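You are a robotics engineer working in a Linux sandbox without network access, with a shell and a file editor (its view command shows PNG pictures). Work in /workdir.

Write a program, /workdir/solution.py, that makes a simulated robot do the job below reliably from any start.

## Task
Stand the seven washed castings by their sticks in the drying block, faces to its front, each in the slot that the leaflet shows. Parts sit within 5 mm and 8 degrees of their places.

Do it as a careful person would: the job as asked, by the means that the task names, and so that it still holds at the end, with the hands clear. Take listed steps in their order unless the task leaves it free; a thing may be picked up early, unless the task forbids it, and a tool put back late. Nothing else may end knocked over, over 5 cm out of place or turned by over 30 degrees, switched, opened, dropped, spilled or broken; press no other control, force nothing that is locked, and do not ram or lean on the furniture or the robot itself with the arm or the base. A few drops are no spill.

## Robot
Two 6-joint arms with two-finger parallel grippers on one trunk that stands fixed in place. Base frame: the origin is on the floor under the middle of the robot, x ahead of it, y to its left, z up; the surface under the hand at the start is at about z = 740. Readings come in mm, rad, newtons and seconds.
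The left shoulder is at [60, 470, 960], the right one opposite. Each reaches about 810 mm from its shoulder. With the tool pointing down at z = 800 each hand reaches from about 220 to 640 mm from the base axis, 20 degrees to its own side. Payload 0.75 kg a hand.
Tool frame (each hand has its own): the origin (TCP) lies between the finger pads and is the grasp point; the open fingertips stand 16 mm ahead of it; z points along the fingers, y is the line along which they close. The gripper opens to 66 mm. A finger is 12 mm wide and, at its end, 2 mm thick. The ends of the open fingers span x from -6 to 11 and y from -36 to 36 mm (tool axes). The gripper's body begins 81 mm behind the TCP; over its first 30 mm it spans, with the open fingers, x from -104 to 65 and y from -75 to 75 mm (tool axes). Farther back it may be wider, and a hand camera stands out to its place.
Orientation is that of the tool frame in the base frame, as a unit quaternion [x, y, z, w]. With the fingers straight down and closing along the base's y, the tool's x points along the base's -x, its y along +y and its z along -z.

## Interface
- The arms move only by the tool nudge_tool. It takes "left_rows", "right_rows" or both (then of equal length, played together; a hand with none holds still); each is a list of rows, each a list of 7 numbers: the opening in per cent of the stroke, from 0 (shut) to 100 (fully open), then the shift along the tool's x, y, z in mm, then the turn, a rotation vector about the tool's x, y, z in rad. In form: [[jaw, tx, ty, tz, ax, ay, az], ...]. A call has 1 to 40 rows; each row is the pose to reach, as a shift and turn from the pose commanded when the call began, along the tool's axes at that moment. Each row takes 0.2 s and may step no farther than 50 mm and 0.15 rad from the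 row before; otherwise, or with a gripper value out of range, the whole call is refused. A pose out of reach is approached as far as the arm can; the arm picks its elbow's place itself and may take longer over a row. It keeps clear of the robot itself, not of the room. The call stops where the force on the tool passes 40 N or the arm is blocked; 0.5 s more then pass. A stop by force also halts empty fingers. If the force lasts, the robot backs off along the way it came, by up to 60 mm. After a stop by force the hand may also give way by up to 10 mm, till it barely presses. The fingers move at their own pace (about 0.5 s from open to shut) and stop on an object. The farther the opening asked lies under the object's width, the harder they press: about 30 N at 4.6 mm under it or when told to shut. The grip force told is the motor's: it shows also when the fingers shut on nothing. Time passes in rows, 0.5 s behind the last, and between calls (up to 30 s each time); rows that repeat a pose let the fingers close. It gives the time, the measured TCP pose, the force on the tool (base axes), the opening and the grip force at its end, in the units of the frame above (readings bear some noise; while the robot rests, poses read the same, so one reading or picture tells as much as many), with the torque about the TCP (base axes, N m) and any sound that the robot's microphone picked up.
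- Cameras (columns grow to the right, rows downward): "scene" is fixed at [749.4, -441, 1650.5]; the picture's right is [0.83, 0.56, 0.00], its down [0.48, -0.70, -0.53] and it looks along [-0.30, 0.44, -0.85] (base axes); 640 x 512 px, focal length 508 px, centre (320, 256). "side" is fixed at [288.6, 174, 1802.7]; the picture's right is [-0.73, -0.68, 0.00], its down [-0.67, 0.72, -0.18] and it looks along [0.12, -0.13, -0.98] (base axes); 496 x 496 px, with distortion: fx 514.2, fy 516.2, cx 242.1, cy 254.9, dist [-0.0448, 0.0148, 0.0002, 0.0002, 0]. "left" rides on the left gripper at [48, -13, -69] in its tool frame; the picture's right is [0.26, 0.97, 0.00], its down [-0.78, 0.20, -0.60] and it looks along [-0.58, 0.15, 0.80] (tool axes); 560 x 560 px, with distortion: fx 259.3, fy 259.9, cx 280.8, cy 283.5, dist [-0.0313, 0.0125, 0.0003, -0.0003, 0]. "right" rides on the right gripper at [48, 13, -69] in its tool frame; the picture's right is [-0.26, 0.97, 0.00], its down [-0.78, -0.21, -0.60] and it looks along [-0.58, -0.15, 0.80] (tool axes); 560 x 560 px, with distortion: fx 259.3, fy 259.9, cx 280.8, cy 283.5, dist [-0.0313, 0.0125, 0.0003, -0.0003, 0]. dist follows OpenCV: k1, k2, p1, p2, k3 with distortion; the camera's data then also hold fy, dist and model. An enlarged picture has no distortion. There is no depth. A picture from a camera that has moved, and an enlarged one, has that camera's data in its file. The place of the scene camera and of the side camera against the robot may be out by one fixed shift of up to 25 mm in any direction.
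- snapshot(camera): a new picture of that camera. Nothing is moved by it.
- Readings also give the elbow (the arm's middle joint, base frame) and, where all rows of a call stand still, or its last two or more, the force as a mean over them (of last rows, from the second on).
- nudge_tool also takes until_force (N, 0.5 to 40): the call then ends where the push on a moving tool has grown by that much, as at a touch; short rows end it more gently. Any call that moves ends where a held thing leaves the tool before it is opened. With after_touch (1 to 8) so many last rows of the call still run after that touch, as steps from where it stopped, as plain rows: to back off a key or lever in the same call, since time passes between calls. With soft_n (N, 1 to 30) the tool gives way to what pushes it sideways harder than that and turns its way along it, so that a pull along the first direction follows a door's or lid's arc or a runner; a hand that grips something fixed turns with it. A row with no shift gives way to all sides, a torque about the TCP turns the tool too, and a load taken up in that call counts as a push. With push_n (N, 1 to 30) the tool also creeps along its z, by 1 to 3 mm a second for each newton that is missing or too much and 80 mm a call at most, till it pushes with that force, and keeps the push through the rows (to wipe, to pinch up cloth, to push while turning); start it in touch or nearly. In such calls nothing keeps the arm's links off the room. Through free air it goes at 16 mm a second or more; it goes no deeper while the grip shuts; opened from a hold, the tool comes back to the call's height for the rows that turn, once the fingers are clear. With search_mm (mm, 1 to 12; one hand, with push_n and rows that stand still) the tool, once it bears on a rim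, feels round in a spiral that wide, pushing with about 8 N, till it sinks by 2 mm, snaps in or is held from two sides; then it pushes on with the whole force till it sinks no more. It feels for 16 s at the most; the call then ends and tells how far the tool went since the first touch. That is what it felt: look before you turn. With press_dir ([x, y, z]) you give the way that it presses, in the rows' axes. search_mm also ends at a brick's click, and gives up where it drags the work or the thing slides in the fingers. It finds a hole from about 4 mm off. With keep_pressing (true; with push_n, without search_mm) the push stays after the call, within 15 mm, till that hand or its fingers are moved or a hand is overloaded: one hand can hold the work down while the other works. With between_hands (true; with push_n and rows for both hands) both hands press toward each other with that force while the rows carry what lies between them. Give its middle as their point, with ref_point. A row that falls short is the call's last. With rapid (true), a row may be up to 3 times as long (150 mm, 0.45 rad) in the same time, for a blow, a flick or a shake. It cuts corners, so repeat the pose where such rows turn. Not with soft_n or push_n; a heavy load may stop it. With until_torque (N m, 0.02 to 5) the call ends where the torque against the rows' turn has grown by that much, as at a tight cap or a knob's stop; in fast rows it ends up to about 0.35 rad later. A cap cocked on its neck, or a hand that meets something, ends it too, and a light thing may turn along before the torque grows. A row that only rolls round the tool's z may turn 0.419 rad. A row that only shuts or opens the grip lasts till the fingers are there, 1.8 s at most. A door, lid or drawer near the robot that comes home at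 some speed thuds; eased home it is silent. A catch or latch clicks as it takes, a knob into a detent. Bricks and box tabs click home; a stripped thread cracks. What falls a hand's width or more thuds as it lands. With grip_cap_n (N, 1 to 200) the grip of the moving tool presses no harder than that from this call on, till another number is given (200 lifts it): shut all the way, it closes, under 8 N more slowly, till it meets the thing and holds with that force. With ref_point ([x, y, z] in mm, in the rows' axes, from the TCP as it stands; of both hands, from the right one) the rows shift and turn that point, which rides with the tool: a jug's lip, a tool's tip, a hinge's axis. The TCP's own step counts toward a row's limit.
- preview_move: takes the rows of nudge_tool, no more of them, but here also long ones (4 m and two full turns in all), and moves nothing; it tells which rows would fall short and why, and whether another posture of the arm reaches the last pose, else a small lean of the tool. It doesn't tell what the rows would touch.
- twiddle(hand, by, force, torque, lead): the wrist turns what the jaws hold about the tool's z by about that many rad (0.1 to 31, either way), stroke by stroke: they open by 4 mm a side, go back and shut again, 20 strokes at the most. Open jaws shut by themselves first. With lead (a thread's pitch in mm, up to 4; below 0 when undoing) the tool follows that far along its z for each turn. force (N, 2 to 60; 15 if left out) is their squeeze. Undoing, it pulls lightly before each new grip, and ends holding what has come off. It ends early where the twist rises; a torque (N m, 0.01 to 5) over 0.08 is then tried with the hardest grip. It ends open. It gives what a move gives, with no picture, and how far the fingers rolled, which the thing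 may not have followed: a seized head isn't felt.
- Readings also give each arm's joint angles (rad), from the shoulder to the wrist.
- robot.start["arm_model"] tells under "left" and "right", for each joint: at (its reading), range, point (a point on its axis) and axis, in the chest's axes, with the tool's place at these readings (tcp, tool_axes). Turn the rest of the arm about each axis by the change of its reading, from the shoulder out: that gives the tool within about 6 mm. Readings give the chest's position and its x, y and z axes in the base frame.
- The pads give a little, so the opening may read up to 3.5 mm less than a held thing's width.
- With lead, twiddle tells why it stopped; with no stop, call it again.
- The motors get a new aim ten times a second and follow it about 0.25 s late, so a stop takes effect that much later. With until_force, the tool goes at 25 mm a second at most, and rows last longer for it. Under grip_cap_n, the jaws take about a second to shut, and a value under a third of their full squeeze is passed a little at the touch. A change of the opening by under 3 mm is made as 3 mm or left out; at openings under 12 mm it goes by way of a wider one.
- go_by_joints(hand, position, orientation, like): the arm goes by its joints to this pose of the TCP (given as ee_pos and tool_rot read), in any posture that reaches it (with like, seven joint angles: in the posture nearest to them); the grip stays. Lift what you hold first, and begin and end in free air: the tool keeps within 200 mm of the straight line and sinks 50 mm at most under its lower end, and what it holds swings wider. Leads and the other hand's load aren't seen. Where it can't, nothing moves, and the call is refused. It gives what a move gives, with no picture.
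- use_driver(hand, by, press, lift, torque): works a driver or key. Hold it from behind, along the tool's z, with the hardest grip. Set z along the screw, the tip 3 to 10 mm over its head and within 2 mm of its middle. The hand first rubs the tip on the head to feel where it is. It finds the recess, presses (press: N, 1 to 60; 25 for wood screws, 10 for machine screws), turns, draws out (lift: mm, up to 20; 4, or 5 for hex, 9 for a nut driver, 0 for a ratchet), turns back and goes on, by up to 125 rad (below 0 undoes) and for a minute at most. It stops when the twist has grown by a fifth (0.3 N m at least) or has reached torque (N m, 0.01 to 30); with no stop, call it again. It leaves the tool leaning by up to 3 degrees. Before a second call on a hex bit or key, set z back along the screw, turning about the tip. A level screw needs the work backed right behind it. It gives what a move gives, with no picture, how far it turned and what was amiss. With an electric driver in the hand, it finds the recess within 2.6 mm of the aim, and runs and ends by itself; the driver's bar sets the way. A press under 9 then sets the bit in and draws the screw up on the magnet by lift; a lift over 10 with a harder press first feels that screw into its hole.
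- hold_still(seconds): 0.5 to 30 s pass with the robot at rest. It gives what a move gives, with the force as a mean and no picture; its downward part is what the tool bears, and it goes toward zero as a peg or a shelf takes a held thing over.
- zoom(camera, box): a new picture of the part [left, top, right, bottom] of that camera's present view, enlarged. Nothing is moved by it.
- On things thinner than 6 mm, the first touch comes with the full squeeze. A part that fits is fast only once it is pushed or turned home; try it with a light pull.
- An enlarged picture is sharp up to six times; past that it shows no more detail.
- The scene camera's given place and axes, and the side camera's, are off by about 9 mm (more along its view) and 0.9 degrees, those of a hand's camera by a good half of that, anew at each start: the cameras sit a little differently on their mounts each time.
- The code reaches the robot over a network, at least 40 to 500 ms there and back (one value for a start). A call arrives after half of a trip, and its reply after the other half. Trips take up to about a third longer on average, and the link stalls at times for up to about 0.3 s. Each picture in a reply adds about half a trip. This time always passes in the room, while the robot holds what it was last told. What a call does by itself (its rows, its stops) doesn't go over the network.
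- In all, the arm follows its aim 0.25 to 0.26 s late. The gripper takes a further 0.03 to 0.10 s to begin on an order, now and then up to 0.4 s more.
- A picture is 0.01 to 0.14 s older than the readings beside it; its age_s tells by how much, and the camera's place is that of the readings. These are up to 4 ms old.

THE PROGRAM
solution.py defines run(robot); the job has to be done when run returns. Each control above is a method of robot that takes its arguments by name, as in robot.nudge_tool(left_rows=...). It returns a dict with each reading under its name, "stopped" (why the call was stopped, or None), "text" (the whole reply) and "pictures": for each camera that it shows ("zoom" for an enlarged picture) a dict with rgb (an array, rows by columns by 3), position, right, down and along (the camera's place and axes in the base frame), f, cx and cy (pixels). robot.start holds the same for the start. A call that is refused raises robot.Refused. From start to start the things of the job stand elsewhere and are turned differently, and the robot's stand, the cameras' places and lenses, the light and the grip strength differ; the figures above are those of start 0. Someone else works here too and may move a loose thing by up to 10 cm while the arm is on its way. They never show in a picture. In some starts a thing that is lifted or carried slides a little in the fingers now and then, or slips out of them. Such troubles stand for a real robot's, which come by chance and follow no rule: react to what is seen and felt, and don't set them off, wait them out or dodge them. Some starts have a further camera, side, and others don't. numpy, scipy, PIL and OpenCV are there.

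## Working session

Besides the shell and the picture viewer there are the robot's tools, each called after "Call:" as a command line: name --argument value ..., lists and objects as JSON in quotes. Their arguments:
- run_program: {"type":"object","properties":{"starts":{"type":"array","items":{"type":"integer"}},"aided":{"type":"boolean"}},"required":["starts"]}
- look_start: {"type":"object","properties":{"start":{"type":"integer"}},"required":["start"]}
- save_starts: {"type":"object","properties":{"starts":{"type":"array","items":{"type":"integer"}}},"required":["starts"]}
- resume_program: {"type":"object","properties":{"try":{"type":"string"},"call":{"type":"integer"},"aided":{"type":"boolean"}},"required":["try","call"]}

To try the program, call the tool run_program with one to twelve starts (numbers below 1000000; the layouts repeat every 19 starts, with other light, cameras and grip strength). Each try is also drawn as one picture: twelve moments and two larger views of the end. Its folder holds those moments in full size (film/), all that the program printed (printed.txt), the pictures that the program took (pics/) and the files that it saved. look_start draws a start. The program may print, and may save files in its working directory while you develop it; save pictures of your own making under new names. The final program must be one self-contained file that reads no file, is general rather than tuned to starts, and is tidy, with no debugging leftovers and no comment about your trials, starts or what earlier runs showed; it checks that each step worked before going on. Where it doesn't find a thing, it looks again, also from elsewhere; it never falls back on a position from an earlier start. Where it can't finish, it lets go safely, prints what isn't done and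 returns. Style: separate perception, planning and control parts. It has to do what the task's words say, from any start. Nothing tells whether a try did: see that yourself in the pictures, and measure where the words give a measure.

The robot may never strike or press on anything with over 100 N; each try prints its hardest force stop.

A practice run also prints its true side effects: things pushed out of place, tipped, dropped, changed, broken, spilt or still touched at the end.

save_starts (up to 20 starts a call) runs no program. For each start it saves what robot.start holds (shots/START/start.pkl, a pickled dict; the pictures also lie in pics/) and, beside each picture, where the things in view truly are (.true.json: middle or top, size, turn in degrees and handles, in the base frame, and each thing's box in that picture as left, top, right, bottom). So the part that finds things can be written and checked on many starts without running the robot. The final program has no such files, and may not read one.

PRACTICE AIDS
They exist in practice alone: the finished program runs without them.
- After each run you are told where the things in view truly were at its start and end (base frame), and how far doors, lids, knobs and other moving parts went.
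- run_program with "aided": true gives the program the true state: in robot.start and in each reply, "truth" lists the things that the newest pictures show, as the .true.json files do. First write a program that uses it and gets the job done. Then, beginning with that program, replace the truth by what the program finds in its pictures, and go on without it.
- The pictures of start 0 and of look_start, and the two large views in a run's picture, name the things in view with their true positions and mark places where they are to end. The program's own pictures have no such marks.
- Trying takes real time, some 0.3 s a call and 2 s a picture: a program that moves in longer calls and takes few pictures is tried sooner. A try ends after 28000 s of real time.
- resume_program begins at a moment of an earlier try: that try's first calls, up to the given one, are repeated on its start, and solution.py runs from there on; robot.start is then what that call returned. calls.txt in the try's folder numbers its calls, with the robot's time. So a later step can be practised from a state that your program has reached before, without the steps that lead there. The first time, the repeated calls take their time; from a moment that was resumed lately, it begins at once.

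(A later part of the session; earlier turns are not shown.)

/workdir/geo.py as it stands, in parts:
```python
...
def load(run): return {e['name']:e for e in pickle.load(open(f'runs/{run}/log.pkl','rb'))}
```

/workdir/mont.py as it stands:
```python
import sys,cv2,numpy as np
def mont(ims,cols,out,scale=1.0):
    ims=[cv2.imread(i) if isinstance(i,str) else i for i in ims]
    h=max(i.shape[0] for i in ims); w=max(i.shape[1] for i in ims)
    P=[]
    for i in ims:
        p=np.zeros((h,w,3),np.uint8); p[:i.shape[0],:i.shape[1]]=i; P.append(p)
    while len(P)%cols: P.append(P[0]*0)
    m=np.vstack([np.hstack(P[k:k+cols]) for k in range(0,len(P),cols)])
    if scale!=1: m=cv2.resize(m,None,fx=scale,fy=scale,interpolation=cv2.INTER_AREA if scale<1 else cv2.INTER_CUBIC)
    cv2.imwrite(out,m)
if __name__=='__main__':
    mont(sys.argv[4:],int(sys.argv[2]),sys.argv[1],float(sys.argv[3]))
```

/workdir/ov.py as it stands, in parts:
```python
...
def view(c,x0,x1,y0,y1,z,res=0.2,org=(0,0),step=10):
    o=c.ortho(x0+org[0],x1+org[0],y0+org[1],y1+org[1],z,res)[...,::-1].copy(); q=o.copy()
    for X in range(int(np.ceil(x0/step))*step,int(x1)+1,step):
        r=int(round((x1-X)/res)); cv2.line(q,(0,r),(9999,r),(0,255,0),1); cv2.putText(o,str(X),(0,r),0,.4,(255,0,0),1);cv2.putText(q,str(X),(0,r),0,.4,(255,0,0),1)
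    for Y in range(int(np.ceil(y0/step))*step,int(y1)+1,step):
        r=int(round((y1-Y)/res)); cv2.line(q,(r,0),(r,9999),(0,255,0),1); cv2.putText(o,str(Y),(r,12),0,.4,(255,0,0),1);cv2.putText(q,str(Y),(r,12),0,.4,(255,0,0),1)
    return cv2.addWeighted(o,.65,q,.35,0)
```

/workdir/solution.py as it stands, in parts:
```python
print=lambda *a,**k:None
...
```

Call:
run_program --starts '[10,11,12,13,14,15,16,17,18]' --aided true

```text
start 10: the program ran to its end; ended at 35 s after 26 calls; force stops 0; side effects: none; picture: runs/007_start10/film.png
truly, at the start (base frame, mm): drying block middle [443.0, 45.0, 771.0], turned -90.0 degrees; washed stone portal middle [379.0, 440.0, 764.0], turned -90.0 degrees; washed brick portal middle [376.0, 310.0, 764.0], turned -90.0 degrees; washed bridge face middle [376.0, -232.0, 764.0], turned -90.0 degrees; washed left-hand stone wall middle [327.0, -37.0, 764.0], turned -90.0 degrees; washed right-hand stone wall middle [383.0, -363.0, 764.0], turned -90.0 degrees; washed left-hand brick wall middle [327.0, 173.0, 764.0], turned -90.0 degrees; washed right-hand brick wall middle [327.0, 62.0, 764.0], turned -90.0 degrees; long work board middle [375.0, 45.0, 750.0], turned -90.0 degrees
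truly, at the end (base frame, mm): drying block middle [443.0, 45.0, 771.0], turned -90.0 degrees; washed stone portal middle [379.0, 440.0, 764.0], turned -90.0 degrees; washed brick portal middle [376.0, 310.0, 764.0], turned -90.0 degrees; washed bridge face middle [376.0, -232.0, 764.0], turned -90.0 degrees; washed left-hand stone wall middle [327.0, -37.0, 764.0], turned -90.0 degrees; washed right-hand stone wall middle [383.0, -363.0, 764.0], turned -90.0 degrees; washed left-hand brick wall middle [327.0, 173.0, 764.0], turned -90.0 degrees; washed right-hand brick wall middle [327.0, 62.0, 764.0], turned -90.0 degrees; red lead middle [571.0, 674.0, 742.0]; long work board middle [375.0, 45.0, 750.0], turned -90.0 degrees; yellow lead middle [619.0, 657.0, 742.0]; blue lead middle [619.0, 691.0, 742.0]

start 11: the program ran to its end; ended at 23 s after 26 calls; force stops 0; side effects: none; picture: runs/007_start11/film.png
truly, at the start (base frame, mm): drying block middle [443.0, -5.0, 771.0], turned -90.0 degrees; washed stone portal middle [379.0, 390.0, 764.0], turned -90.0 degrees; washed brick portal middle [376.0, 260.0, 764.0], turned -90.0 degrees; washed bridge face middle [376.0, -282.0, 764.0], turned -90.0 degrees; washed left-hand stone wall middle [327.0, -87.0, 764.0], turned -90.0 degrees; washed right-hand stone wall middle [383.0, -413.0, 764.0], turned -90.0 degrees; washed left-hand brick wall middle [327.0, 123.0, 764.0], turned -90.0 degrees; washed right-hand brick wall middle [327.0, 12.0, 764.0], turned -90.0 degrees; long work board middle [375.0, -5.0, 750.0], turned -90.0 degrees; drying leaflet middle [687.0, 24.0, 873.0], turned -81.0 degrees; red lead middle [571.0, 624.0, 742.0]; yellow lead middle [619.0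, 607.0, 742.0]
truly, at the end (base frame, mm): drying block middle [443.0, -5.0, 771.0], turned -90.0 degrees; washed stone portal middle [379.0, 390.0, 764.0], turned -90.0 degrees; washed brick portal middle [376.0, 260.0, 764.0], turned -90.0 degrees; washed bridge face middle [376.0, -282.0, 764.0], turned -90.0 degrees; washed left-hand stone wall middle [327.0, -87.0, 764.0], turned -90.0 degrees; washed right-hand stone wall middle [383.0, -413.0, 764.0], turned -90.0 degrees; washed left-hand brick wall middle [327.0, 123.0, 764.0], turned -90.0 degrees; washed right-hand brick wall middle [327.0, 12.0, 764.0], turned -90.0 degrees; red lead middle [571.0, 624.0, 742.0]; yellow lead middle [619.0, 607.0, 742.0]; white lead middle [571.0, 658.0, 742.0]; blue lead middle [619.0, 641.0, 742.0]; green lead middle [571.0, 692.0, 742.0]; black lead middle [619.0, 675.0, 742.0]; long work board middle [375.0, -5.0, 750.0], turned -90.0 degrees

start 12: the program ran to its end; ended at 24 s after 26 calls; force stops 0; side effects: none; picture: runs/007_start12/film.png
truly, at the start (base frame, mm): drying block middle [493.0, -5.0, 771.0], turned -90.0 degrees; washed stone portal middle [428.0, 390.0, 764.0], turned -90.0 degrees; washed brick portal middle [426.0, 260.0, 764.0], turned -90.0 degrees; washed bridge face middle [426.0, -282.0, 764.0], turned -90.0 degrees; washed left-hand stone wall middle [377.0, -87.0, 764.0], turned -90.0 degrees; washed right-hand stone wall middle [433.0, -413.0, 764.0], turned -90.0 degrees; washed left-hand brick wall middle [377.0, 123.0, 764.0], turned -90.0 degrees; washed right-hand brick wall middle [377.0, 12.0, 764.0], turned -90.0 degrees; long work board middle [425.0, -5.0, 750.0], turned -90.0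 degrees
truly, at the end (base frame, mm): drying block middle [493.0, -5.0, 771.0], turned -90.0 degrees; washed stone portal middle [428.0, 390.0, 764.0], turned -90.0 degrees; washed brick portal middle [426.0, 260.0, 764.0], turned -90.0 degrees; washed bridge face middle [426.0, -282.0, 764.0], turned -90.0 degrees; washed left-hand stone wall middle [377.0, -87.0, 764.0], turned -90.0 degrees; washed right-hand stone wall middle [433.0, -413.0, 764.0], turned -90.0 degrees; washed left-hand brick wall middle [377.0, 123.0, 764.0], turned -90.0 degrees; washed right-hand brick wall middle [377.0, 12.0, 764.0], turned -90.0 degrees; red lead middle [621.0, 624.0, 742.0]; white lead middle [621.0, 658.0, 742.0]; yellow lead middle [669.0, 607.0, 742.0]; blue lead middle [669.0, 641.0, 742.0]; green lead middle [621.0, 692.0, 742.0]; long work board middle [425.0, -5.0, 750.0], turned -90.0 degrees

start 13: the program ran to its end; ended at 24 s after 26 calls; force stops 0; side effects: none; picture: runs/007_start13/film.png
truly, at the start (base frame, mm): drying block middle [440.0, -52.0, 771.0], turned -89.0 degrees; washed stone portal middle [368.0, 342.0, 764.0], turned -89.0 degrees; washed brick portal middle [367.0, 212.0, 764.0], turned -89.0 degrees; washed bridge face middle [378.0, -330.0, 764.0], turned -89.0 degrees; washed left-hand stone wall middle [325.0, -136.0, 764.0], turned -89.0 degrees; washed right-hand stone wall middle [388.0, -461.0, 764.0], turned -89.0 degrees; washed left-hand brick wall middle [321.0, 74.0, 764.0], turned -89.0 degrees; washed right-hand brick wall middle [323.0, -37.0, 764.0], turned -89.0 degrees; long work board middle [372.0, -53.0, 750.0], turned -89.0 degrees; drying leaflet middle [685.0, -180.0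, 873.0], turned -107.0 degrees
truly, at the end (base frame, mm): drying block middle [440.0, -52.0, 771.0], turned -89.0 degrees; washed stone portal middle [368.0, 342.0, 764.0], turned -89.0 degrees; washed brick portal middle [367.0, 212.0, 764.0], turned -89.0 degrees; washed bridge face middle [378.0, -330.0, 764.0], turned -89.0 degrees; washed left-hand stone wall middle [325.0, -136.0, 764.0], turned -89.0 degrees; washed right-hand stone wall middle [388.0, -461.0, 764.0], turned -89.0 degrees; washed left-hand brick wall middle [321.0, 74.0, 764.0], turned -89.0 degrees; washed right-hand brick wall middle [323.0, -37.0, 764.0], turned -89.0 degrees; yellow plug middle [341.0, 558.0, 746.0], turned -91.0 degrees; red plug middle [293.0, 575.0, 746.0], turned -91.0 degrees; blue plug middle [341.0, 592.0, 746.0], turned -91.0 degrees; white plug middle [293.0, 609.0, 746.0], turned -91.0 degrees; black plug middle [341.0, 626.0, 746.0], turned -91.0 degrees; green plug middle [293.0, 643.0, 746.0], turned -91.0 degrees; red lead middle [571.0, 574.0, 742.0]; white lead middle [571.0, 608.0, 742.0]

start 14: the program ran to its end; ended at 32 s after 26 calls; force stops 0; side effects: none; picture: runs/007_start14/film.png
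truly, at the start (base frame, mm): drying block middle [443.0, 45.0, 771.0], turned -90.0 degrees; washed stone portal middle [379.0, 440.0, 764.0], turned -90.0 degrees; washed brick portal middle [376.0, 310.0, 764.0], turned -90.0 degrees; washed bridge face middle [376.0, -232.0, 764.0], turned -90.0 degrees; washed left-hand stone wall middle [327.0, -37.0, 764.0], turned -90.0 degrees; washed right-hand stone wall middle [383.0, -363.0, 764.0], turned -90.0 degrees; washed left-hand brick wall middle [327.0, 173.0, 764.0], turned -90.0 degrees; washed right-hand brick wall middle [327.0, 62.0, 764.0], turned -90.0 degrees; long work board middle [375.0, 45.0, 750.0], turned -90.0 degrees; drying leaflet middle [757.0, 98.0, 873.0], turned -76.0 degrees
truly, at the end (base frame, mm): drying block middle [443.0, 45.0, 771.0], turned -90.0 degrees; washed stone portal middle [379.0, 440.0, 764.0], turned -90.0 degrees; washed brick portal middle [376.0, 310.0, 764.0], turned -90.0 degrees; washed bridge face middle [376.0, -232.0, 764.0], turned -90.0 degrees; washed left-hand stone wall middle [327.0, -37.0, 764.0], turned -90.0 degrees; washed right-hand stone wall middle [383.0, -363.0, 764.0], turned -90.0 degrees; washed left-hand brick wall middle [327.0, 173.0, 764.0], turned -90.0 degrees; washed right-hand brick wall middle [327.0, 62.0, 764.0], turned -90.0 degrees; yellow plug middle [341.0, 658.0, 746.0], turned -91.0 degrees; red plug middle [293.0, 675.0, 746.0], turned -91.0 degrees; blue plug middle [341.0, 692.0, 746.0], turned -91.0 degrees; white plug middle [293.0, 709.0, 746.0], turned -91.0 degrees; red lead middle [571.0, 674.0, 742.0]; long work board middle [375.0, 45.0, 750.0], turned -90.0 degrees; yellow lead middle [619.0, 657.0, 742.0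]; green plug middle [293.0, 743.0, 746.0], turned -91.0 degrees

start 15: the program ran to its end; ended at 26 s after 26 calls; force stops 0; side effects: none; picture: runs/007_start15/film.png
truly, at the start (base frame, mm): drying block middle [543.0, -2.0, 771.0], turned -89.0 degrees; washed stone portal middle [469.0, 391.0, 764.0], turned -89.0 degrees; washed brick portal middle [469.0, 261.0, 764.0], turned -89.0 degrees; washed bridge face middle [483.0, -281.0, 764.0], turned -89.0 degrees; washed left-hand stone wall middle [429.0, -87.0, 764.0], turned -89.0 degrees; washed right-hand stone wall middle [493.0, -412.0, 764.0], turned -89.0 degrees; washed left-hand brick wall middle [424.0, 123.0, 764.0], turned -89.0 degrees; washed right-hand brick wall middle [427.0, 12.0, 764.0], turned -89.0 degrees; long work board middle [475.0, -4.0, 750.0], turned -89.0 degrees
truly, at the end (base frame, mm): drying block middle [543.0, -2.0, 771.0], turned -89.0 degrees; washed stone portal middle [469.0, 391.0, 764.0], turned -89.0 degrees; washed brick portal middle [469.0, 261.0, 764.0], turned -89.0 degrees; washed bridge face middle [483.0, -281.0, 764.0], turned -89.0 degrees; washed left-hand stone wall middle [429.0, -87.0, 764.0], turned -89.0 degrees; washed right-hand stone wall middle [493.0, -412.0, 764.0], turned -89.0 degrees; washed left-hand brick wall middle [424.0, 123.0, 764.0], turned -89.0 degrees; washed right-hand brick wall middle [427.0, 12.0, 764.0], turned -89.0 degrees; yellow plug middle [441.0, 608.0, 746.0], turned -91.0 degrees; red lead middle [671.0, 624.0, 742.0]; white lead middle [671.0, 658.0, 742.0]

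start 16: the program ran to its end; ended at 23 s after 26 calls; force stops 0; side effects: none; picture: runs/007_start16/film.png
truly, at the start (base frame, mm): drying block middle [443.0, -5.0, 771.0], turned -90.0 degrees; washed stone portal middle [378.0, 390.0, 764.0], turned -90.0 degrees; washed brick portal middle [376.0, 260.0, 764.0], turned -90.0 degrees; washed bridge face middle [376.0, -282.0, 764.0], turned -90.0 degrees; washed left-hand stone wall middle [327.0, -87.0, 764.0], turned -90.0 degrees; washed right-hand stone wall middle [383.0, -413.0, 764.0], turned -90.0 degrees; washed left-hand brick wall middle [327.0, 123.0, 764.0], turned -90.0 degrees; washed right-hand brick wall middle [327.0, 12.0, 764.0], turned -90.0 degrees; long work board middle [375.0, -5.0, 750.0], turned -90.0 degrees; yellow plug middle [340.0, 608.0, 746.0], turned -91.0 degrees; drying leaflet middle [721.0, 68.0, 873.0], turned -77.0 degrees; red lead middle [571.0, 624.0, 742.0]; blue plug middle [340.0, 642.0, 746.0], turned -91.0 degrees; red plug middle [292.0, 625.0, 746.0], turned -91.0 degrees; yellow lead middle [619.0, 607.0, 742.0]
truly, at the end (base frame, mm): drying block middle [443.0, -5.0, 771.0], turned -90.0 degrees; washed stone portal middle [378.0, 390.0, 764.0], turned -90.0 degrees; washed brick portal middle [376.0, 260.0, 764.0], turned -90.0 degrees; washed bridge face middle [376.0, -282.0, 764.0], turned -90.0 degrees; washed left-hand stone wall middle [327.0, -87.0, 764.0], turned -90.0 degrees; washed right-hand stone wall middle [383.0, -413.0, 764.0], turned -90.0 degrees; washed left-hand brick wall middle [327.0, 123.0, 764.0], turned -90.0 degrees; washed right-hand brick wall middle [327.0, 12.0, 764.0], turned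 -90.0 degrees; red lead middle [571.0, 624.0, 742.0]; yellow lead middle [619.0, 607.0, 742.0]; white lead middle [571.0, 658.0, 742.0]; blue lead middle [619.0, 641.0, 742.0]; green lead middle [571.0, 692.0, 742.0]; black lead middle [619.0, 675.0, 742.0]; long work board middle [375.0, -5.0, 750.0], turned -90.0 degrees

start 17: the program ran to its end; ended at 28 s after 26 calls; force stops 0; side effects: none; picture: runs/007_start17/film.png
truly, at the start (base frame, mm): drying block middle [443.0, -5.0, 771.0], turned -90.0 degrees; washed stone portal middle [379.0, 390.0, 764.0], turned -90.0 degrees; washed brick portal middle [376.0, 260.0, 764.0], turned -90.0 degrees; washed bridge face middle [376.0, -282.0, 764.0], turned -90.0 degrees; washed left-hand stone wall middle [327.0, -87.0, 764.0], turned -90.0 degrees; washed right-hand stone wall middle [383.0, -413.0, 764.0], turned -90.0 degrees; washed left-hand brick wall middle [327.0, 123.0, 764.0], turned -90.0 degrees; washed right-hand brick wall middle [327.0, 12.0, 764.0], turned -90.0 degrees; long work board middle [375.0, -5.0, 750.0], turned -90.0 degrees; drying leaflet middle [711.0, 37.0, 873.0], turned -100.0 degrees
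truly, at the end (base frame, mm): drying block middle [443.0, -5.0, 771.0], turned -90.0 degrees; washed stone portal middle [379.0, 390.0, 764.0], turned -90.0 degrees; washed brick portal middle [376.0, 260.0, 764.0], turned -90.0 degrees; washed bridge face middle [376.0, -282.0, 764.0], turned -90.0 degrees; washed left-hand stone wall middle [327.0, -87.0, 764.0], turned -90.0 degrees; washed right-hand stone wall middle [383.0, -413.0, 764.0], turned -90.0 degrees; washed left-hand brick wall middle [327.0, 123.0, 764.0], turned -90.0 degrees; washed right-hand brick wall middle [327.0, 12.0, 764.0], turned -90.0 degrees; red lead middle [571.0, 624.0, 742.0]; yellow lead middle [619.0, 607.0, 742.0]; white lead middle [571.0, 658.0, 742.0]; blue lead middle [619.0, 641.0, 742.0]; green lead middle [571.0, 692.0, 742.0]; black lead middle [619.0, 675.0, 742.0]; long work board middle [375.0, -5.0, 750.0], turned -90.0 degrees

start 18: the program ran to its end; ended at 22 s after 26 calls; force stops 0; side effects: none; picture: runs/007_start18/film.png
truly, at the start (base frame, mm): drying block middle [444.0, -105.0, 771.0], turned -89.0 degrees; washed stone portal middle [371.0, 289.0, 764.0], turned -89.0 degrees; washed brick portal middle [371.0, 159.0, 764.0], turned -89.0 degrees; washed bridge face middle [382.0, -383.0, 764.0], turned -89.0 degrees; washed left-hand stone wall middle [329.0, -189.0, 764.0], turned -89.0 degrees; washed right-hand stone wall middle [392.0, -514.0, 764.0], turned -89.0 degrees; washed left-hand brick wall middle [325.0, 21.0, 764.0], turned -89.0 degrees; washed right-hand brick wall middle [327.0, -90.0, 764.0], turned -89.0 degrees; long work board middle [376.0, -106.0, 750.0], turned -89.0 degrees; drying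 leaflet middle [678.0, -158.0, 873.0], turned -95.0 degrees
truly, at the end (base frame, mm): drying block middle [444.0, -105.0, 771.0], turned -89.0 degrees; washed stone portal middle [371.0, 289.0, 764.0], turned -89.0 degrees; washed brick portal middle [371.0, 159.0, 764.0], turned -89.0 degrees; washed bridge face middle [382.0, -383.0, 764.0], turned -89.0 degrees; washed left-hand stone wall middle [329.0, -189.0, 764.0], turned -89.0 degrees; washed right-hand stone wall middle [392.0, -514.0, 764.0], turned -89.0 degrees; washed left-hand brick wall middle [325.0, 21.0, 764.0], turned -89.0 degrees; washed right-hand brick wall middle [327.0, -90.0, 764.0], turned -89.0 degrees; yellow plug middle [341.0, 508.0, 746.0], turned -91.0 degrees; blue plug middle [341.0, 542.0, 746.0], turned -91.0 degrees; red plug middle [293.0, 525.0, 746.0], turned -91.0 degrees; white plug middle [293.0, 559.0, 746.0], turned -91.0 degrees; black plug middle [341.0, 576.0, 746.0], turned -91.0 degrees; green plug middle [293.0, 593.0, 746.0], turned -91.0 degrees; red lead middle [571.0, 524.0, 742.0]; white lead middle [571.0, 558.0, 742.0]
```

```bash
cd /workdir; cat >> geo.py <<'E'
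def data(i): return load(f'00{6 if i<10 else 7}_start{i}')
E
python - <<'E'
from geo import *
from mont import mont
ims=[]
for i in range(19):
    L=data(i)
    for n in ('left1','right2'):
        im=L[n]['pic']['rgb'][...,::-1].copy(); cv2.putText(im,f"{i} {L[n]['pic']['f']:.0f}",(10,550),0,1.5,(0,255,255),3); ims.append(im)
mont(ims[:32],8,'v/a.png',0.43)
L=data(11);M=data(0)
mont([x['pic']['rgb'][...,::-1] for x in (L['rightf0'],L['rightg1'],L['rightg0'],M['leftf0'],M['leftg1'],M['leftg0'])],3,'v/b.png',0.9)
E
```

```text
(no output)
```

View /workdir/v/a.png

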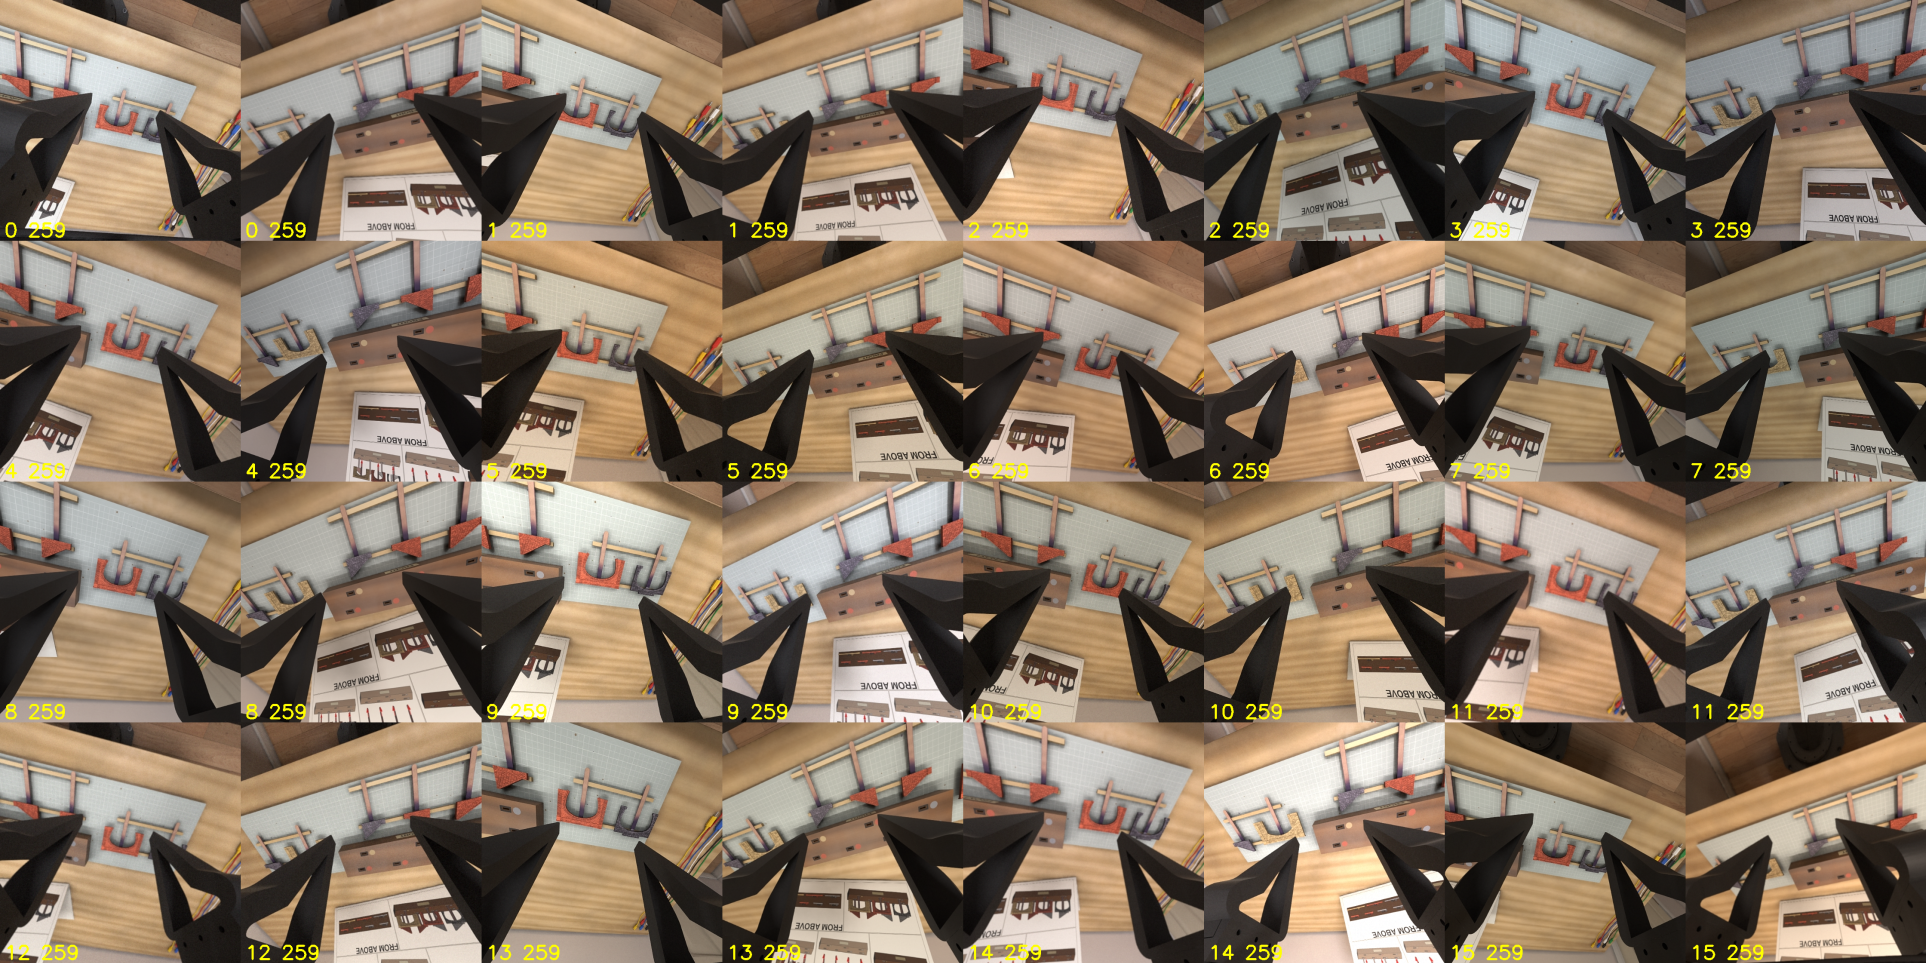

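View /workdir/v/b.png

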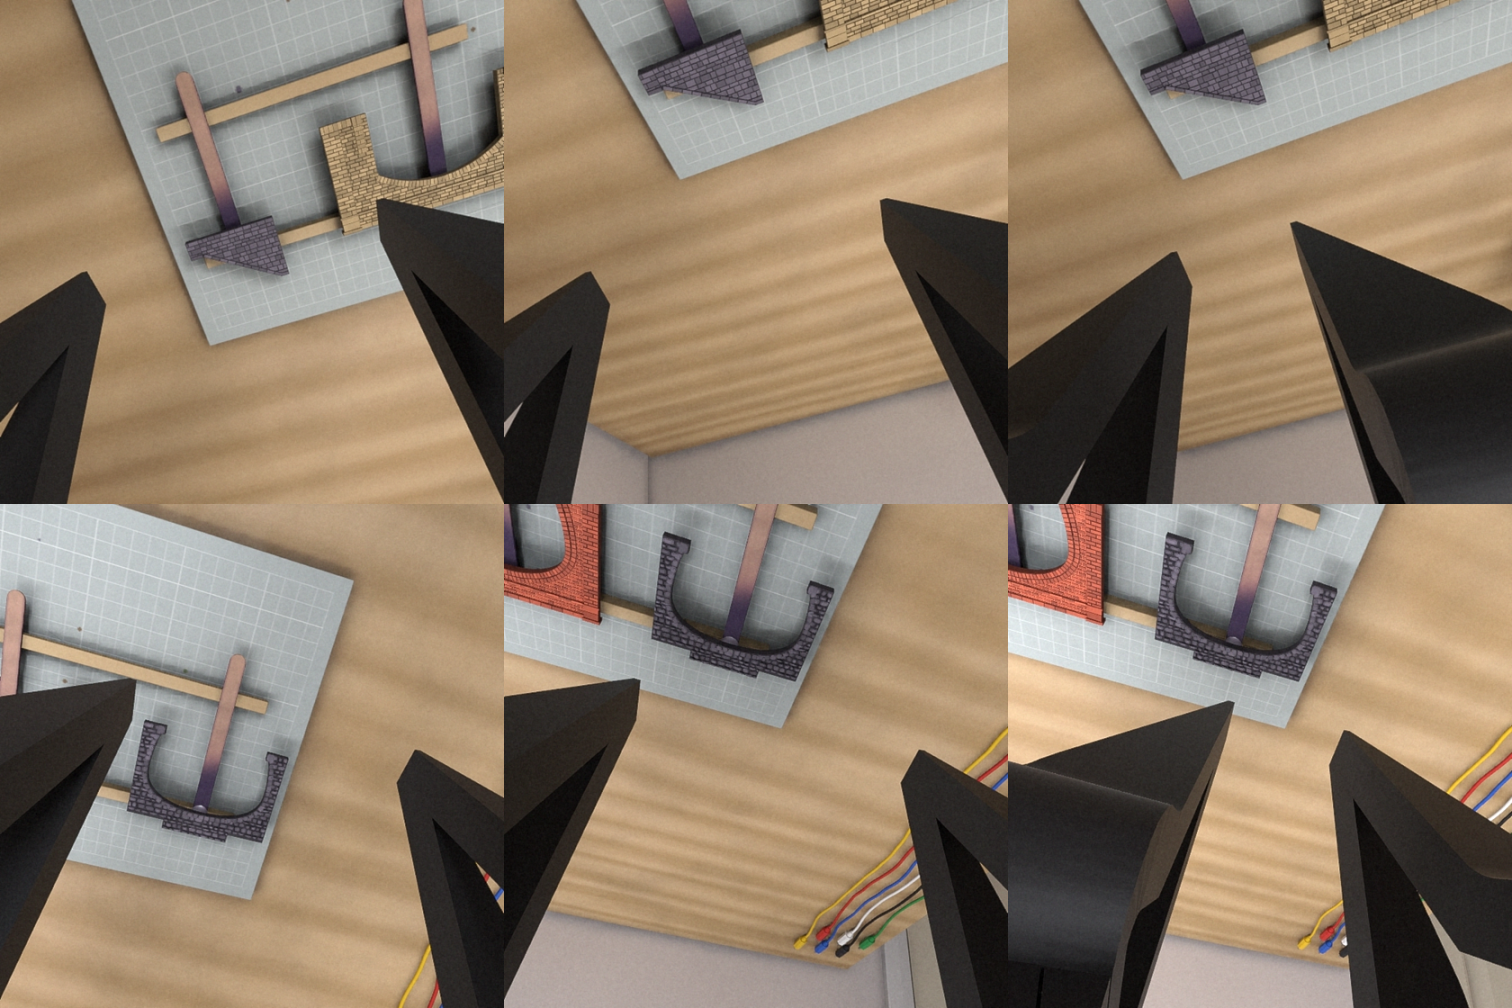

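```bash
cd /workdir; mkdir -p src
cat > src/00_head.py <<'E'
"""Stand seven washed castings, by their sticks, in the drying block.

The file has five parts: what the things look like, small geometry helpers, perception, planning and control;
the job itself comes last.  Lengths are in mm and angles in rad.  Poses are 4x4 matrices.  The world frame is
the work board's: its origin lies on the floor under the board's middle, x points away from the robot, y to
the left and z up.
"""
import copy
import itertools
from dataclasses import dataclass

import cv2
import numpy as np
from scipy import ndimage
from scipy.optimize import least_squares, minimize
from scipy.spatial.transform import Rotation

DEG = np.pi / 180

E
cat > src/10_things.py <<'E'

# ======================================================================================================
# The things
# ======================================================================================================

TABLE_Z, BOARD_Z, RAIL_Z, BLOCK_Z = 740.0, 751.0, 760.0, 791.0
BOARD_HALF = np.array([115.0, 450.0])
GRID_ORIGIN, GRID_PITCH, BOLD_EVERY = np.array([15.0, 0.0]), 10.0, 5
RAIL_WIDTH = 8.0
# Each pair of rails: x of the near and of the far one, y of their right and left ends.
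RAILS = ((-32.0, 51.0, 241.0, 419.0), (-99.0, -13.0, -119.0, 160.0), (-32.0, 51.0, -438.0, -250.0))

BLOCK_HALF = np.array([40.0, 180.0])
SLOT_FRAME_HALF = np.array([5.4, 9.4])
DOT_OFFSET, DOT_RADIUS = 20.0, 7.0
SLOT_DEPTH = 25.0

STICK_HALF_WIDTH, STICK_HALF_THICK = 5.0, 1.0
STICK_CLEAN = 64.0
FACE_Z = 6.5


@dataclass(frozen=True)
class Casting:
    """A casting on its stick.  Its frame: origin at the stick's tip, x up the stick, z out of the face."""
    name: str
    colour: str
    outline: tuple
    stick_top: float
    slot: tuple
    step: int


def _mirrored(points):
    return tuple((x, -y) for x, y in reversed(points))


def _symmetric(half):
    return half + _mirrored(half)


_WALL = ((90.5, -24.4), (129.0, -24.4), (129.0, -19.5), (102.0, 23.0), (102.0, 31.6), (90.5, 31.6))
_STONE_PORTAL = _symmetric(((120.3, 22.0), (114.3, 22.0), (114.3, 46.3), (52.5, 46.3), (52.5, 32.3), (57.0, 33.5),
                            (70.0, 37.3), (80.0, 38.3), (88.0, 37.0), (94.0, 33.0), (99.0, 26.0), (102.5, 16.0),
                            (104.0, 5.0)))
_BRICK_PORTAL = _symmetric(((115.0, 51.7), (48.5, 51.7), (48.5, 28.5), (60.0, 32.5), (72.0, 34.3), (82.0, 32.5),
                            (89.0, 27.0), (94.0, 18.0), (97.4, 5.0)))
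_BRIDGE = _symmetric(((115.0, 63.2), (50.0, 63.2), (50.0, 36.2), (85.5, 36.2), (91.5, 26.0), (95.5, 15.0), (97.3, 5.0)))

# The leaflet: step 2 fills the back row, step 3 the front row.  Slots are given in the block's frame (x to its
# back, y to the left as seen from its front); the dot beside each slot has the colour of its casting.
CASTINGS = (
    Casting("left-hand stone wall", "stone", _WALL, 90.5, (22.0, 135.0), 2),
    Casting("right-hand stone wall", "stone", _mirrored(_WALL), 90.5, (22.0, 45.0), 2),
    Casting("left-hand brick wall", "brick", _WALL, 90.5, (22.0, -45.0), 2),
    Casting("right-hand brick wall", "brick", _mirrored(_WALL), 90.5, (22.0, -135.0), 2),
    Casting("stone portal", "stone", _STONE_PORTAL, 100.0, (-22.0, 125.0), 3),
    Casting("brick portal", "brick", _BRICK_PORTAL, 97.5, (-22.0, 12.0), 3),
    Casting("bridge face", "sand", _BRIDGE, 97.5, (-22.0, -118.0), 3),
)

E
cat > src/20_geometry.py <<'E'

# ======================================================================================================
# Geometry
# ======================================================================================================

def frame(position=(0, 0, 0), rotation=None):
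    pose = np.eye(4)
    pose[:3, 3] = position
    if rotation is not None:
        pose[:3, :3] = rotation
    return pose


def turn(vector):
    """The rotation matrix of a rotation vector."""
    return cv2.Rodrigues(np.asarray(vector, float))[0]


def turn_vector(rotation):
    return Rotation.from_matrix(rotation).as_rotvec()


def flat(x, y, yaw, z=0.0):
    return frame((x, y, z), turn((0, 0, yaw)))


def yaw_of(pose):
    return np.arctan2(pose[1, 0], pose[0, 0])


def inverse(pose):
    return frame(-pose[:3, 3] @ pose[:3, :3], pose[:3, :3].T)


def apply(pose, points):
    return np.asarray(points, float) @ pose[:3, :3].T + pose[:3, 3]


def nudged(pose, change):
    """The pose shifted by change[:3] and turned about its own origin by change[3:], both in the outer axes."""
    return frame(pose[:3, 3] + change[:3], turn(change[3:]) @ pose[:3, :3])


def difference(pose, start):
    """The change that nudges start to pose."""
    return np.r_[pose[:3, 3] - start[:3, 3], turn_vector(pose[:3, :3] @ start[:3, :3].T)]


def raised(pose, height):
    return frame(pose[:3, 3] + (0, 0, height), pose[:3, :3])


def unit(vectors):
    return vectors / np.maximum(np.linalg.norm(vectors, axis=-1, keepdims=True), 1e-12)


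def at_height(points, z):
    points = np.asarray(points, float)
    return np.concatenate([points, np.broadcast_to(z, points.shape[:-1])[..., None]], axis=-1)


def rectangle(centre, half):
    return np.asarray(centre) + np.array([[-1, -1], [1, -1], [1, 1], [-1, 1]]) * half


def along_line(corners, step, margin=0.0, closed=True):
    """Evenly spread points on a polygon's sides, clear of its corners, and the sides' directions there."""
    corners = np.asarray(corners, float)
    points, directions = [], []
    for a, b in zip(corners if closed else corners[:-1], np.roll(corners, -1, axis=0)):
        length = np.linalg.norm(b - a)
        count = max(1, round((length - 2 * margin) / step))
        distances = margin + (np.arange(count) + 0.5) * (length - 2 * margin) / count
        points.append(a + distances[:, None] * unit(b - a))
        directions.append(np.tile(unit(b - a), (count, 1)))
    return np.vstack(points), np.vstack(directions)


def rail_outlines():
    return [rectangle((x, (y0 + y1) / 2), np.array([RAIL_WIDTH, y1 - y0]) / 2)
            for near, far, y0, y1 in RAILS for x in (near, far)]

E
cat > src/30_view.py <<'E'

# ======================================================================================================
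# Perception
# ======================================================================================================

def picture_pose(picture):
    """The camera's pose as the robot tells it (x right, y down, z along the view)."""
    u, _, vt = np.linalg.svd(np.column_stack([picture["right"], picture["down"], picture["along"]]))
    return frame(picture["position"], u @ vt)


class View:
    """A picture with its lens, the camera's pose, and a mask of what the fingers hide."""

    def __init__(self, picture, pose):
        self.rgb = np.asarray(picture["rgb"], np.float32)
        self.focal = np.array([picture["f"], picture.get("fy", picture["f"])])
        self.centre = np.array([picture["cx"], picture["cy"]]) - 0.5
        self.dist = np.array(picture.get("dist", np.zeros(5)), float)
        self.pose = pose
        self.clear = np.ones(self.rgb.shape[:2], np.float32)

    def at(self, pose):
        other = copy.copy(self)
        other.pose = pose
        return other

    def project(self, points):
        local = (points - self.pose[:3, 3]) @ self.pose[:3, :3]
        depth = np.maximum(local[..., 2], 1e-3)
        x, y = local[..., 0] / depth, local[..., 1] / depth
        k1, k2, p1, p2, _ = self.dist
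        r2 = np.minimum(x * x + y * y, 4.0)
        gain = 1 + k1 * r2 + k2 * r2 * r2
        bent = np.stack([x * gain + 2 * p1 * x * y + p2 * (r2 + 2 * x * x),
                         y * gain + 2 * p2 * x * y + p1 * (r2 + 2 * y * y)], axis=-1)
        return np.clip(bent * self.focal + self.centre, -9e3, 9e3)

    def rays(self, pixels):
        """The directions of pixels in the camera's own axes."""
        bent = ((pixels - self.centre) / self.focal).reshape(-1, 1, 2)
        return at_height(cv2.undistortPoints(bent, np.eye(3), self.dist).reshape(-1, 2), 1.0)

    def sample(self, image, pixels):
        """An image's values at these pixels; zero outside it."""
        shape = pixels.shape[:-1]
        count = int(np.prod(shape))
        packed = np.zeros((-(-max(count, 1) // 1024) * 1024, 2), np.float32)
        packed[:count] = pixels.reshape(-1, 2)
        values = cv2.remap(image, packed.reshape(-1, 1024, 2), None, cv2.INTER_LINEAR)
        return values.reshape(len(packed), -1)[:count].reshape(shape + image.shape[2:])

    def sees(self, points):
        return self.sample(self.clear, self.project(points)) > 0.99


def on_plane(camera, rays, z):
    """Where rays, given in the camera's axes, meet the level plane at height z."""
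    directions = rays @ camera[:3, :3].T
    return camera[:3, 3] + directions * ((z - camera[2, 3]) / np.minimum(directions[:, 2], -1e-3))[:, None]


def tones(rgb, white):
    """Brightness, red-green and yellow-blue tone of each pixel, as logarithms against the mat's grey."""
    red, green, blue = np.moveaxis(np.log((rgb + 6) / (white + 6)), -1, 0)
    return np.stack([(red + green + blue) / 3, red - green, green - blue], axis=-1).astype(np.float32)


def mat_colour(view):
    """The mat is the coolest of the bright things in a picture of the board."""
    pixels = cv2.GaussianBlur(view.rgb, (0, 0), 2)[view.clear > 0.99]
    level = pixels.mean(axis=1)
    pixels = pixels[level > 0.7 * np.percentile(level, 90)]
    warmth = np.log(pixels[:, 0] / np.maximum(pixels[:, 2], 1))
    return np.median(pixels[warmth < np.percentile(warmth, 3) + 0.04], axis=0)

E
cat > src/34_board.py <<'E'

# ---- the camera's pose, from the grid on the board ---------------------------------------------------

def mat_mask(view, white):
    tone = tones(cv2.GaussianBlur(view.rgb, (0, 0), 1.5), white)
    return (np.hypot(tone[..., 1], tone[..., 2]) < 0.085) & (tone[..., 0] > -0.9) & (view.clear > 0.99)


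def grid_points(view, mask):
    """Points on thin bright lines: their rays, the normals of the planes through those lines, their strengths."""
    sigma = float(np.clip(0.7 * view.focal[0] / (view.pose[2, 3] - BOARD_Z), 1.1, 3.0))
    grey = np.log(view.rgb.mean(axis=2) + 8)
    gx, gy, xx, xy, yy = (ndimage.gaussian_filter(grey, sigma, order=order)
                          for order in ((0, 1), (1, 0), (0, 2), (1, 1), (2, 0)))
    spread = np.hypot((xx - yy) / 2, xy)
    across, lengthwise = spread - (xx + yy) / 2, spread + (xx + yy) / 2
    angle = 0.5 * np.arctan2(-2 * ndimage.gaussian_filter(xy, 1.5 * sigma), ndimage.gaussian_filter(yy - xx, 1.5 * sigma))
    normal = np.stack([np.cos(angle), np.sin(angle)], axis=-1)
    offset = (gx * normal[..., 0] + gy * normal[..., 1]) / np.maximum(across, 1e-9)
    strength = across * sigma ** 2
    keep = (ndimage.binary_erosion(mask, iterations=int(2 * sigma) + 1) & (np.abs(offset) < 0.55)
            & (strength > 0.004) & (np.abs(lengthwise) < 0.5 * across))
    rows, columns = np.nonzero(keep)
    if len(rows) < 200:
        return None
    pixels = np.c_[columns, rows] + offset[keep][:, None] * normal[keep]
    rays = view.rays(pixels)
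    planes = unit(np.cross(rays, view.rays(pixels + normal[keep][:, ::-1] * (-1, 1))))
    near = np.linalg.norm(on_plane(view.pose, rays, BOARD_Z) - view.pose[:3, 3], axis=1) < 1.8 * (view.pose[2, 3] - BOARD_Z)
    best = np.argsort(-strength[keep] * near)[:min(6000, near.sum())]
    return (rays[best], planes[best], strength[keep][best]) if len(best) >= 200 else None


def fit_grid(camera, rays, planes):
    """The camera's pose up to whole grid squares, each point's axis and line, and whether it lies on that line."""
    index = np.arange(len(rays))
    normals = planes @ camera[:3, :3].T
    runs = np.argmin(np.abs(normals[:, :2]), axis=1)
    axis = 1 - runs
    change = np.zeros(3)
    for scale in (0.1, 0.04):
        change = least_squares(lambda w: np.r_[(normals @ turn(w).T)[index, runs], 0.3 * w], change,
                               loss="cauchy", f_scale=scale).x
    camera = frame(camera[:3, 3], turn(change) @ camera[:3, :3])
    straight = np.abs((planes @ camera[:3, :3].T)[index, runs]) < 0.15

    def squares(change):
        spots = on_plane(nudged(camera, change), rays, BOARD_Z)[index, axis]
        return (spots - GRID_ORIGIN[axis]) / GRID_PITCH

    def phases(free, weights):
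        waves = weights * np.exp(2j * np.pi * squares(np.r_[0, 0, free[0], free[1:] * DEG / 4]))
        return np.array([waves[axis == 0].sum(), waves[axis == 1].sum()])

    spots = on_plane(camera, rays, BOARD_Z)
    distance = np.linalg.norm(spots - np.median(spots[straight], axis=0), axis=1)
    inner = straight & (distance < np.percentile(distance, 40))
    heights = np.arange(-0.2, 0.2, 0.004) * (camera[2, 3] - BOARD_Z)
    free = max((np.array([height, 0, 0, 0]) for height in heights), key=lambda f: np.abs(phases(f, inner)).sum())
    for weights in (inner, straight):
        free = minimize(lambda f: -np.abs(phases(f, weights)).sum(), free, method="Nelder-Mead",
                        options=dict(initial_simplex=np.vstack([free, free + 1.5 * np.eye(4)]), xatol=0.1, fatol=1)).x
    change = np.r_[-np.angle(phases(free, straight)) / (2 * np.pi) * GRID_PITCH, free[0], free[1:] * DEG / 4]

    def misses(change):
        return ((squares(change) + 0.5) % 1 - 0.5) * GRID_PITCH

    for scale in (1.0, 0.5):
        fit = least_squares(lambda c: misses(c)[straight], change, loss="cauchy", f_scale=scale, x_scale=[1] * 3 + [0.01] * 3)
        change = fit.x
    good = straight & (np.abs(misses(change)) < 1.0)
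    spread = np.linalg.pinv(fit.jac.T @ fit.jac) * 0.35 ** 2 * good.sum() / 40
    return nudged(camera, change), spread, axis, np.round(squares(change)).astype(int), good


def board_landmarks():
    """Pairs of points, one on the mat and one just off it, along the board's rim and the rails."""
    points, ways = along_line(rectangle((0, 0), BOARD_HALF), 8)
    outward = ways[:, ::-1] * (1, -1)
    on_mat, off_mat = [at_height(points - 4 * outward, BOARD_Z)], [at_height(points + 7 * outward, BOARD_Z)]
    for outline in rail_outlines():
        points, ways = along_line(outline, 4)
        outward = ways[:, ::-1] * (1, -1)
        on_mat.append(at_height(points + 9 * outward, RAIL_Z))
        off_mat.append(at_height(points - 4 * outward, RAIL_Z))
    return np.vstack(on_mat), np.vstack(off_mat)


def locate_on_board(view, white, doubt):
    """The camera's pose from the mat's grid, and its covariance.  The view's pose may be off by about doubt (mm)."""
    mask = mat_mask(view, white)
    found = grid_points(view, mask)
    if found is None:
        return None
    rays, planes, strength = found
    camera, spread, axis, line, good = fit_grid(view.pose, rays, planes)
    if good.mean() < 0.45 or min(good[axis == 0].sum(), good[axis == 1].sum()) < 60:
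        return None
    bold = np.zeros((2, BOLD_EVERY))
    for a, k in itertools.product(range(2), range(BOLD_EVERY)):
        chosen = good & (axis == a) & ((line + k) % BOLD_EVERY == 0)
        if chosen.sum() > 15:
            bold[a, k] = np.log(np.median(strength[chosen]) / np.median(strength[good & (axis == a)]))
    on_mat, off_mat = board_landmarks()
    mat = mask.astype(np.float32)
    other = view.clear * (1 - mat)

    def score(steps):
        shifted = view.at(nudged(camera, np.r_[GRID_PITCH * np.array(steps), 0, 0, 0, 0]))
        on, off = shifted.project(on_mat), shifted.project(off_mat)
        agreement = (view.sample(mat, on) * view.sample(other, off) - view.sample(mat, off)).sum()
        strayed = np.linalg.norm(shifted.pose[:2, 3] - view.pose[:2, 3]) / doubt
        return agreement / 12 + 15 * (bold[0, steps[0] % BOLD_EVERY] + bold[1, steps[1] % BOLD_EVERY]) - strayed ** 2 / 2

    reach = int(3 * doubt / GRID_PITCH) + 1
    steps = max(itertools.product(range(-reach, reach + 1), repeat=2), key=score)
    return nudged(camera, np.r_[GRID_PITCH * np.array(steps), 0, 0, 0, 0]), spread

E
cat > build.py <<'E'
import glob,sys
src=''.join(open(f).read() for f in sorted(glob.glob('/workdir/src/*.py'))).rstrip('\n')+'\n'
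open('/workdir/sol.py','w').write(src)
if len(sys.argv)>1:
    open('/workdir/solution.py','w').write(src+''.join('\n'+open(a).read() for a in sys.argv[1:] if a!='final'))
E
cat > t_board.py <<'E'
import pickle,json,time,glob
from sol import *
from geo import data
np.set_printoptions(suppress=True,linewidth=200,precision=1)
def truth(i):
    T={}
    for f in glob.glob(f'shots/{i}/pics/*.true.json'):
        for t in json.load(open(f))['things']: T[t['name']]=t
    return T
if __name__=='__main__':
  out={}
  for i in range(19):
    L=data(i); b=truth(i)['long work board']; B=flat(*b['centre'][:2],(b['yaw']+90)*DEG); s=''; t=time.time()
    for h in ('left','right'):
      for k in ('0','1','2','f0','f1'):
        p=L[h+k]['pic']; v=View(p,inverse(flat(420,0,0))@picture_pose(p)); w=mat_colour(v)
        r=locate_on_board(v,w,60)
        if r is None: s+=' FAIL'; continue
        d=difference(B@r[0],picture_pose(p)); out[i,h+k]=(r[0],w)
        if len(k)==1: s+=f' [{d[0]:.0f} {d[1]:.0f} {d[2]:.0f}|{np.linalg.norm(d[3:])/DEG:.1f}]'
        elif (i,h+k[1]) in out:
            d=difference(r[0],out[i,h+k[1]][0]); s+=f' ({np.linalg.norm(d[:3]):.1f} {np.linalg.norm(d[3:])/DEG:.2f})'
    print(i,s,round(time.time()-t,1))
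  pickle.dump(out,open('v/cams.pkl','wb'))
E
python build.py; python t_board.py
```

```text
0  FAIL FAIL FAIL FAIL [-5 -7 -8|3.7] FAIL (0.2 0.07) 3.8
1  FAIL [-1 -4 1|3.3] FAIL (0.8 0.11) FAIL [1 -4 -1|0.9] FAIL (0.5 0.06) 4.0
2  FAIL FAIL [9 8 4|4.2] FAIL [6 5 -4|3.4] [8 2 -4|3.4] [11 1 -4|3.5] (0.3 0.04) (0.6 0.06) 4.3
3  FAIL [3 -5 7|1.8] [2 -4 8|1.7] (0.5 0.13) FAIL [-1 -7 -0|1.8] [1 -7 1|1.9] (0.6 0.07) 4.9
4  FAIL [7 4 0|4.7] [8 5 2|4.4] (0.3 0.08) [-4 4 -3|6.7] [-5 7 -8|6.8] [-6 10 -11|6.6] (1.3 0.26) (0.8 0.15) 4.8
5  FAIL FAIL FAIL FAIL [4 -6 7|3.4] FAIL (0.6 0.17) 3.6
6  FAIL [0 -0 1|3.3] FAIL (0.3 0.15) FAIL FAIL FAIL 3.7
7  FAIL [7 -2 1|2.6] FAIL (0.5 0.15) FAIL [-1 5 1|2.4] FAIL (0.9 0.09) 3.9
8  [2 3 -4|0.9] [3 3 -4|1.0] [3 3 -5|0.9] (0.2 0.02) (0.1 0.01) [-2 -0 -9|2.9] [-2 2 -9|3.0] [-4 3 -8|3.2] (0.7 0.15) (0.7 0.08) 4.9
9  FAIL [-2 -2 -6|2.5] [-2 -2 -8|2.7] FAIL (0.2 0.03) FAIL [5 -3 3|2.6] [5 -4 2|2.7] (0.8 0.05) 4.9
10  FAIL [2 -2 5|1.2] FAIL (0.4 0.04) FAIL [6 -5 0|2.6] [6 -6 -0|2.3] FAIL (0.4 0.03) 4.6
11  FAIL [6 3 4|5.1] [10 6 5|4.9] (0.4 0.10) FAIL [-5 3 10|5.8] [-5 0 12|5.3] (0.4 0.02) 5.1
12  FAIL FAIL FAIL FAIL FAIL FAIL 3.7
13  FAIL [-11 -2 -13|4.1] [-14 -5 -13|3.9] FAIL (1.0 0.04) [-3 5 1|3.6] [-2 5 2|3.6] [-4 6 3|3.5] (1.2 0.10) (1.1 0.12) 4.9
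14  FAIL [-3 1 -6|5.5] [-4 -1 -7|4.9] (0.8 0.14) FAIL [-12 1 8|3.2] [-14 3 6|3.4] (0.4 0.03) 4.8
15  FAIL [3 -6 5|2.9] FAIL (0.1 0.05) FAIL [-7 8 12|3.5] FAIL (0.8 0.14) 4.1
16  FAIL [-4 1 8|3.5] [-6 -1 6|3.6] (1.0 0.15) [2 5 8|8.5] [1 6 3|8.6] [-3 8 -1|8.7] (0.6 0.14) (0.6 0.02) 5.2
17  FAIL [-2 -1 -2|1.8] [-3 -3 -2|2.0] (0.3 0.05) [-1 -3 0|3.4] [1 -4 2|3.5] [-0 -4 3|3.6] (0.7 0.11) (1.5 0.30) 5.2
18  FAIL FAIL FAIL FAIL [2 2 11|5.5] [4 -0 13|5.3] [6 -3 14|5.1] (1.1 0.15) (0.8 0.17) 4.2
```

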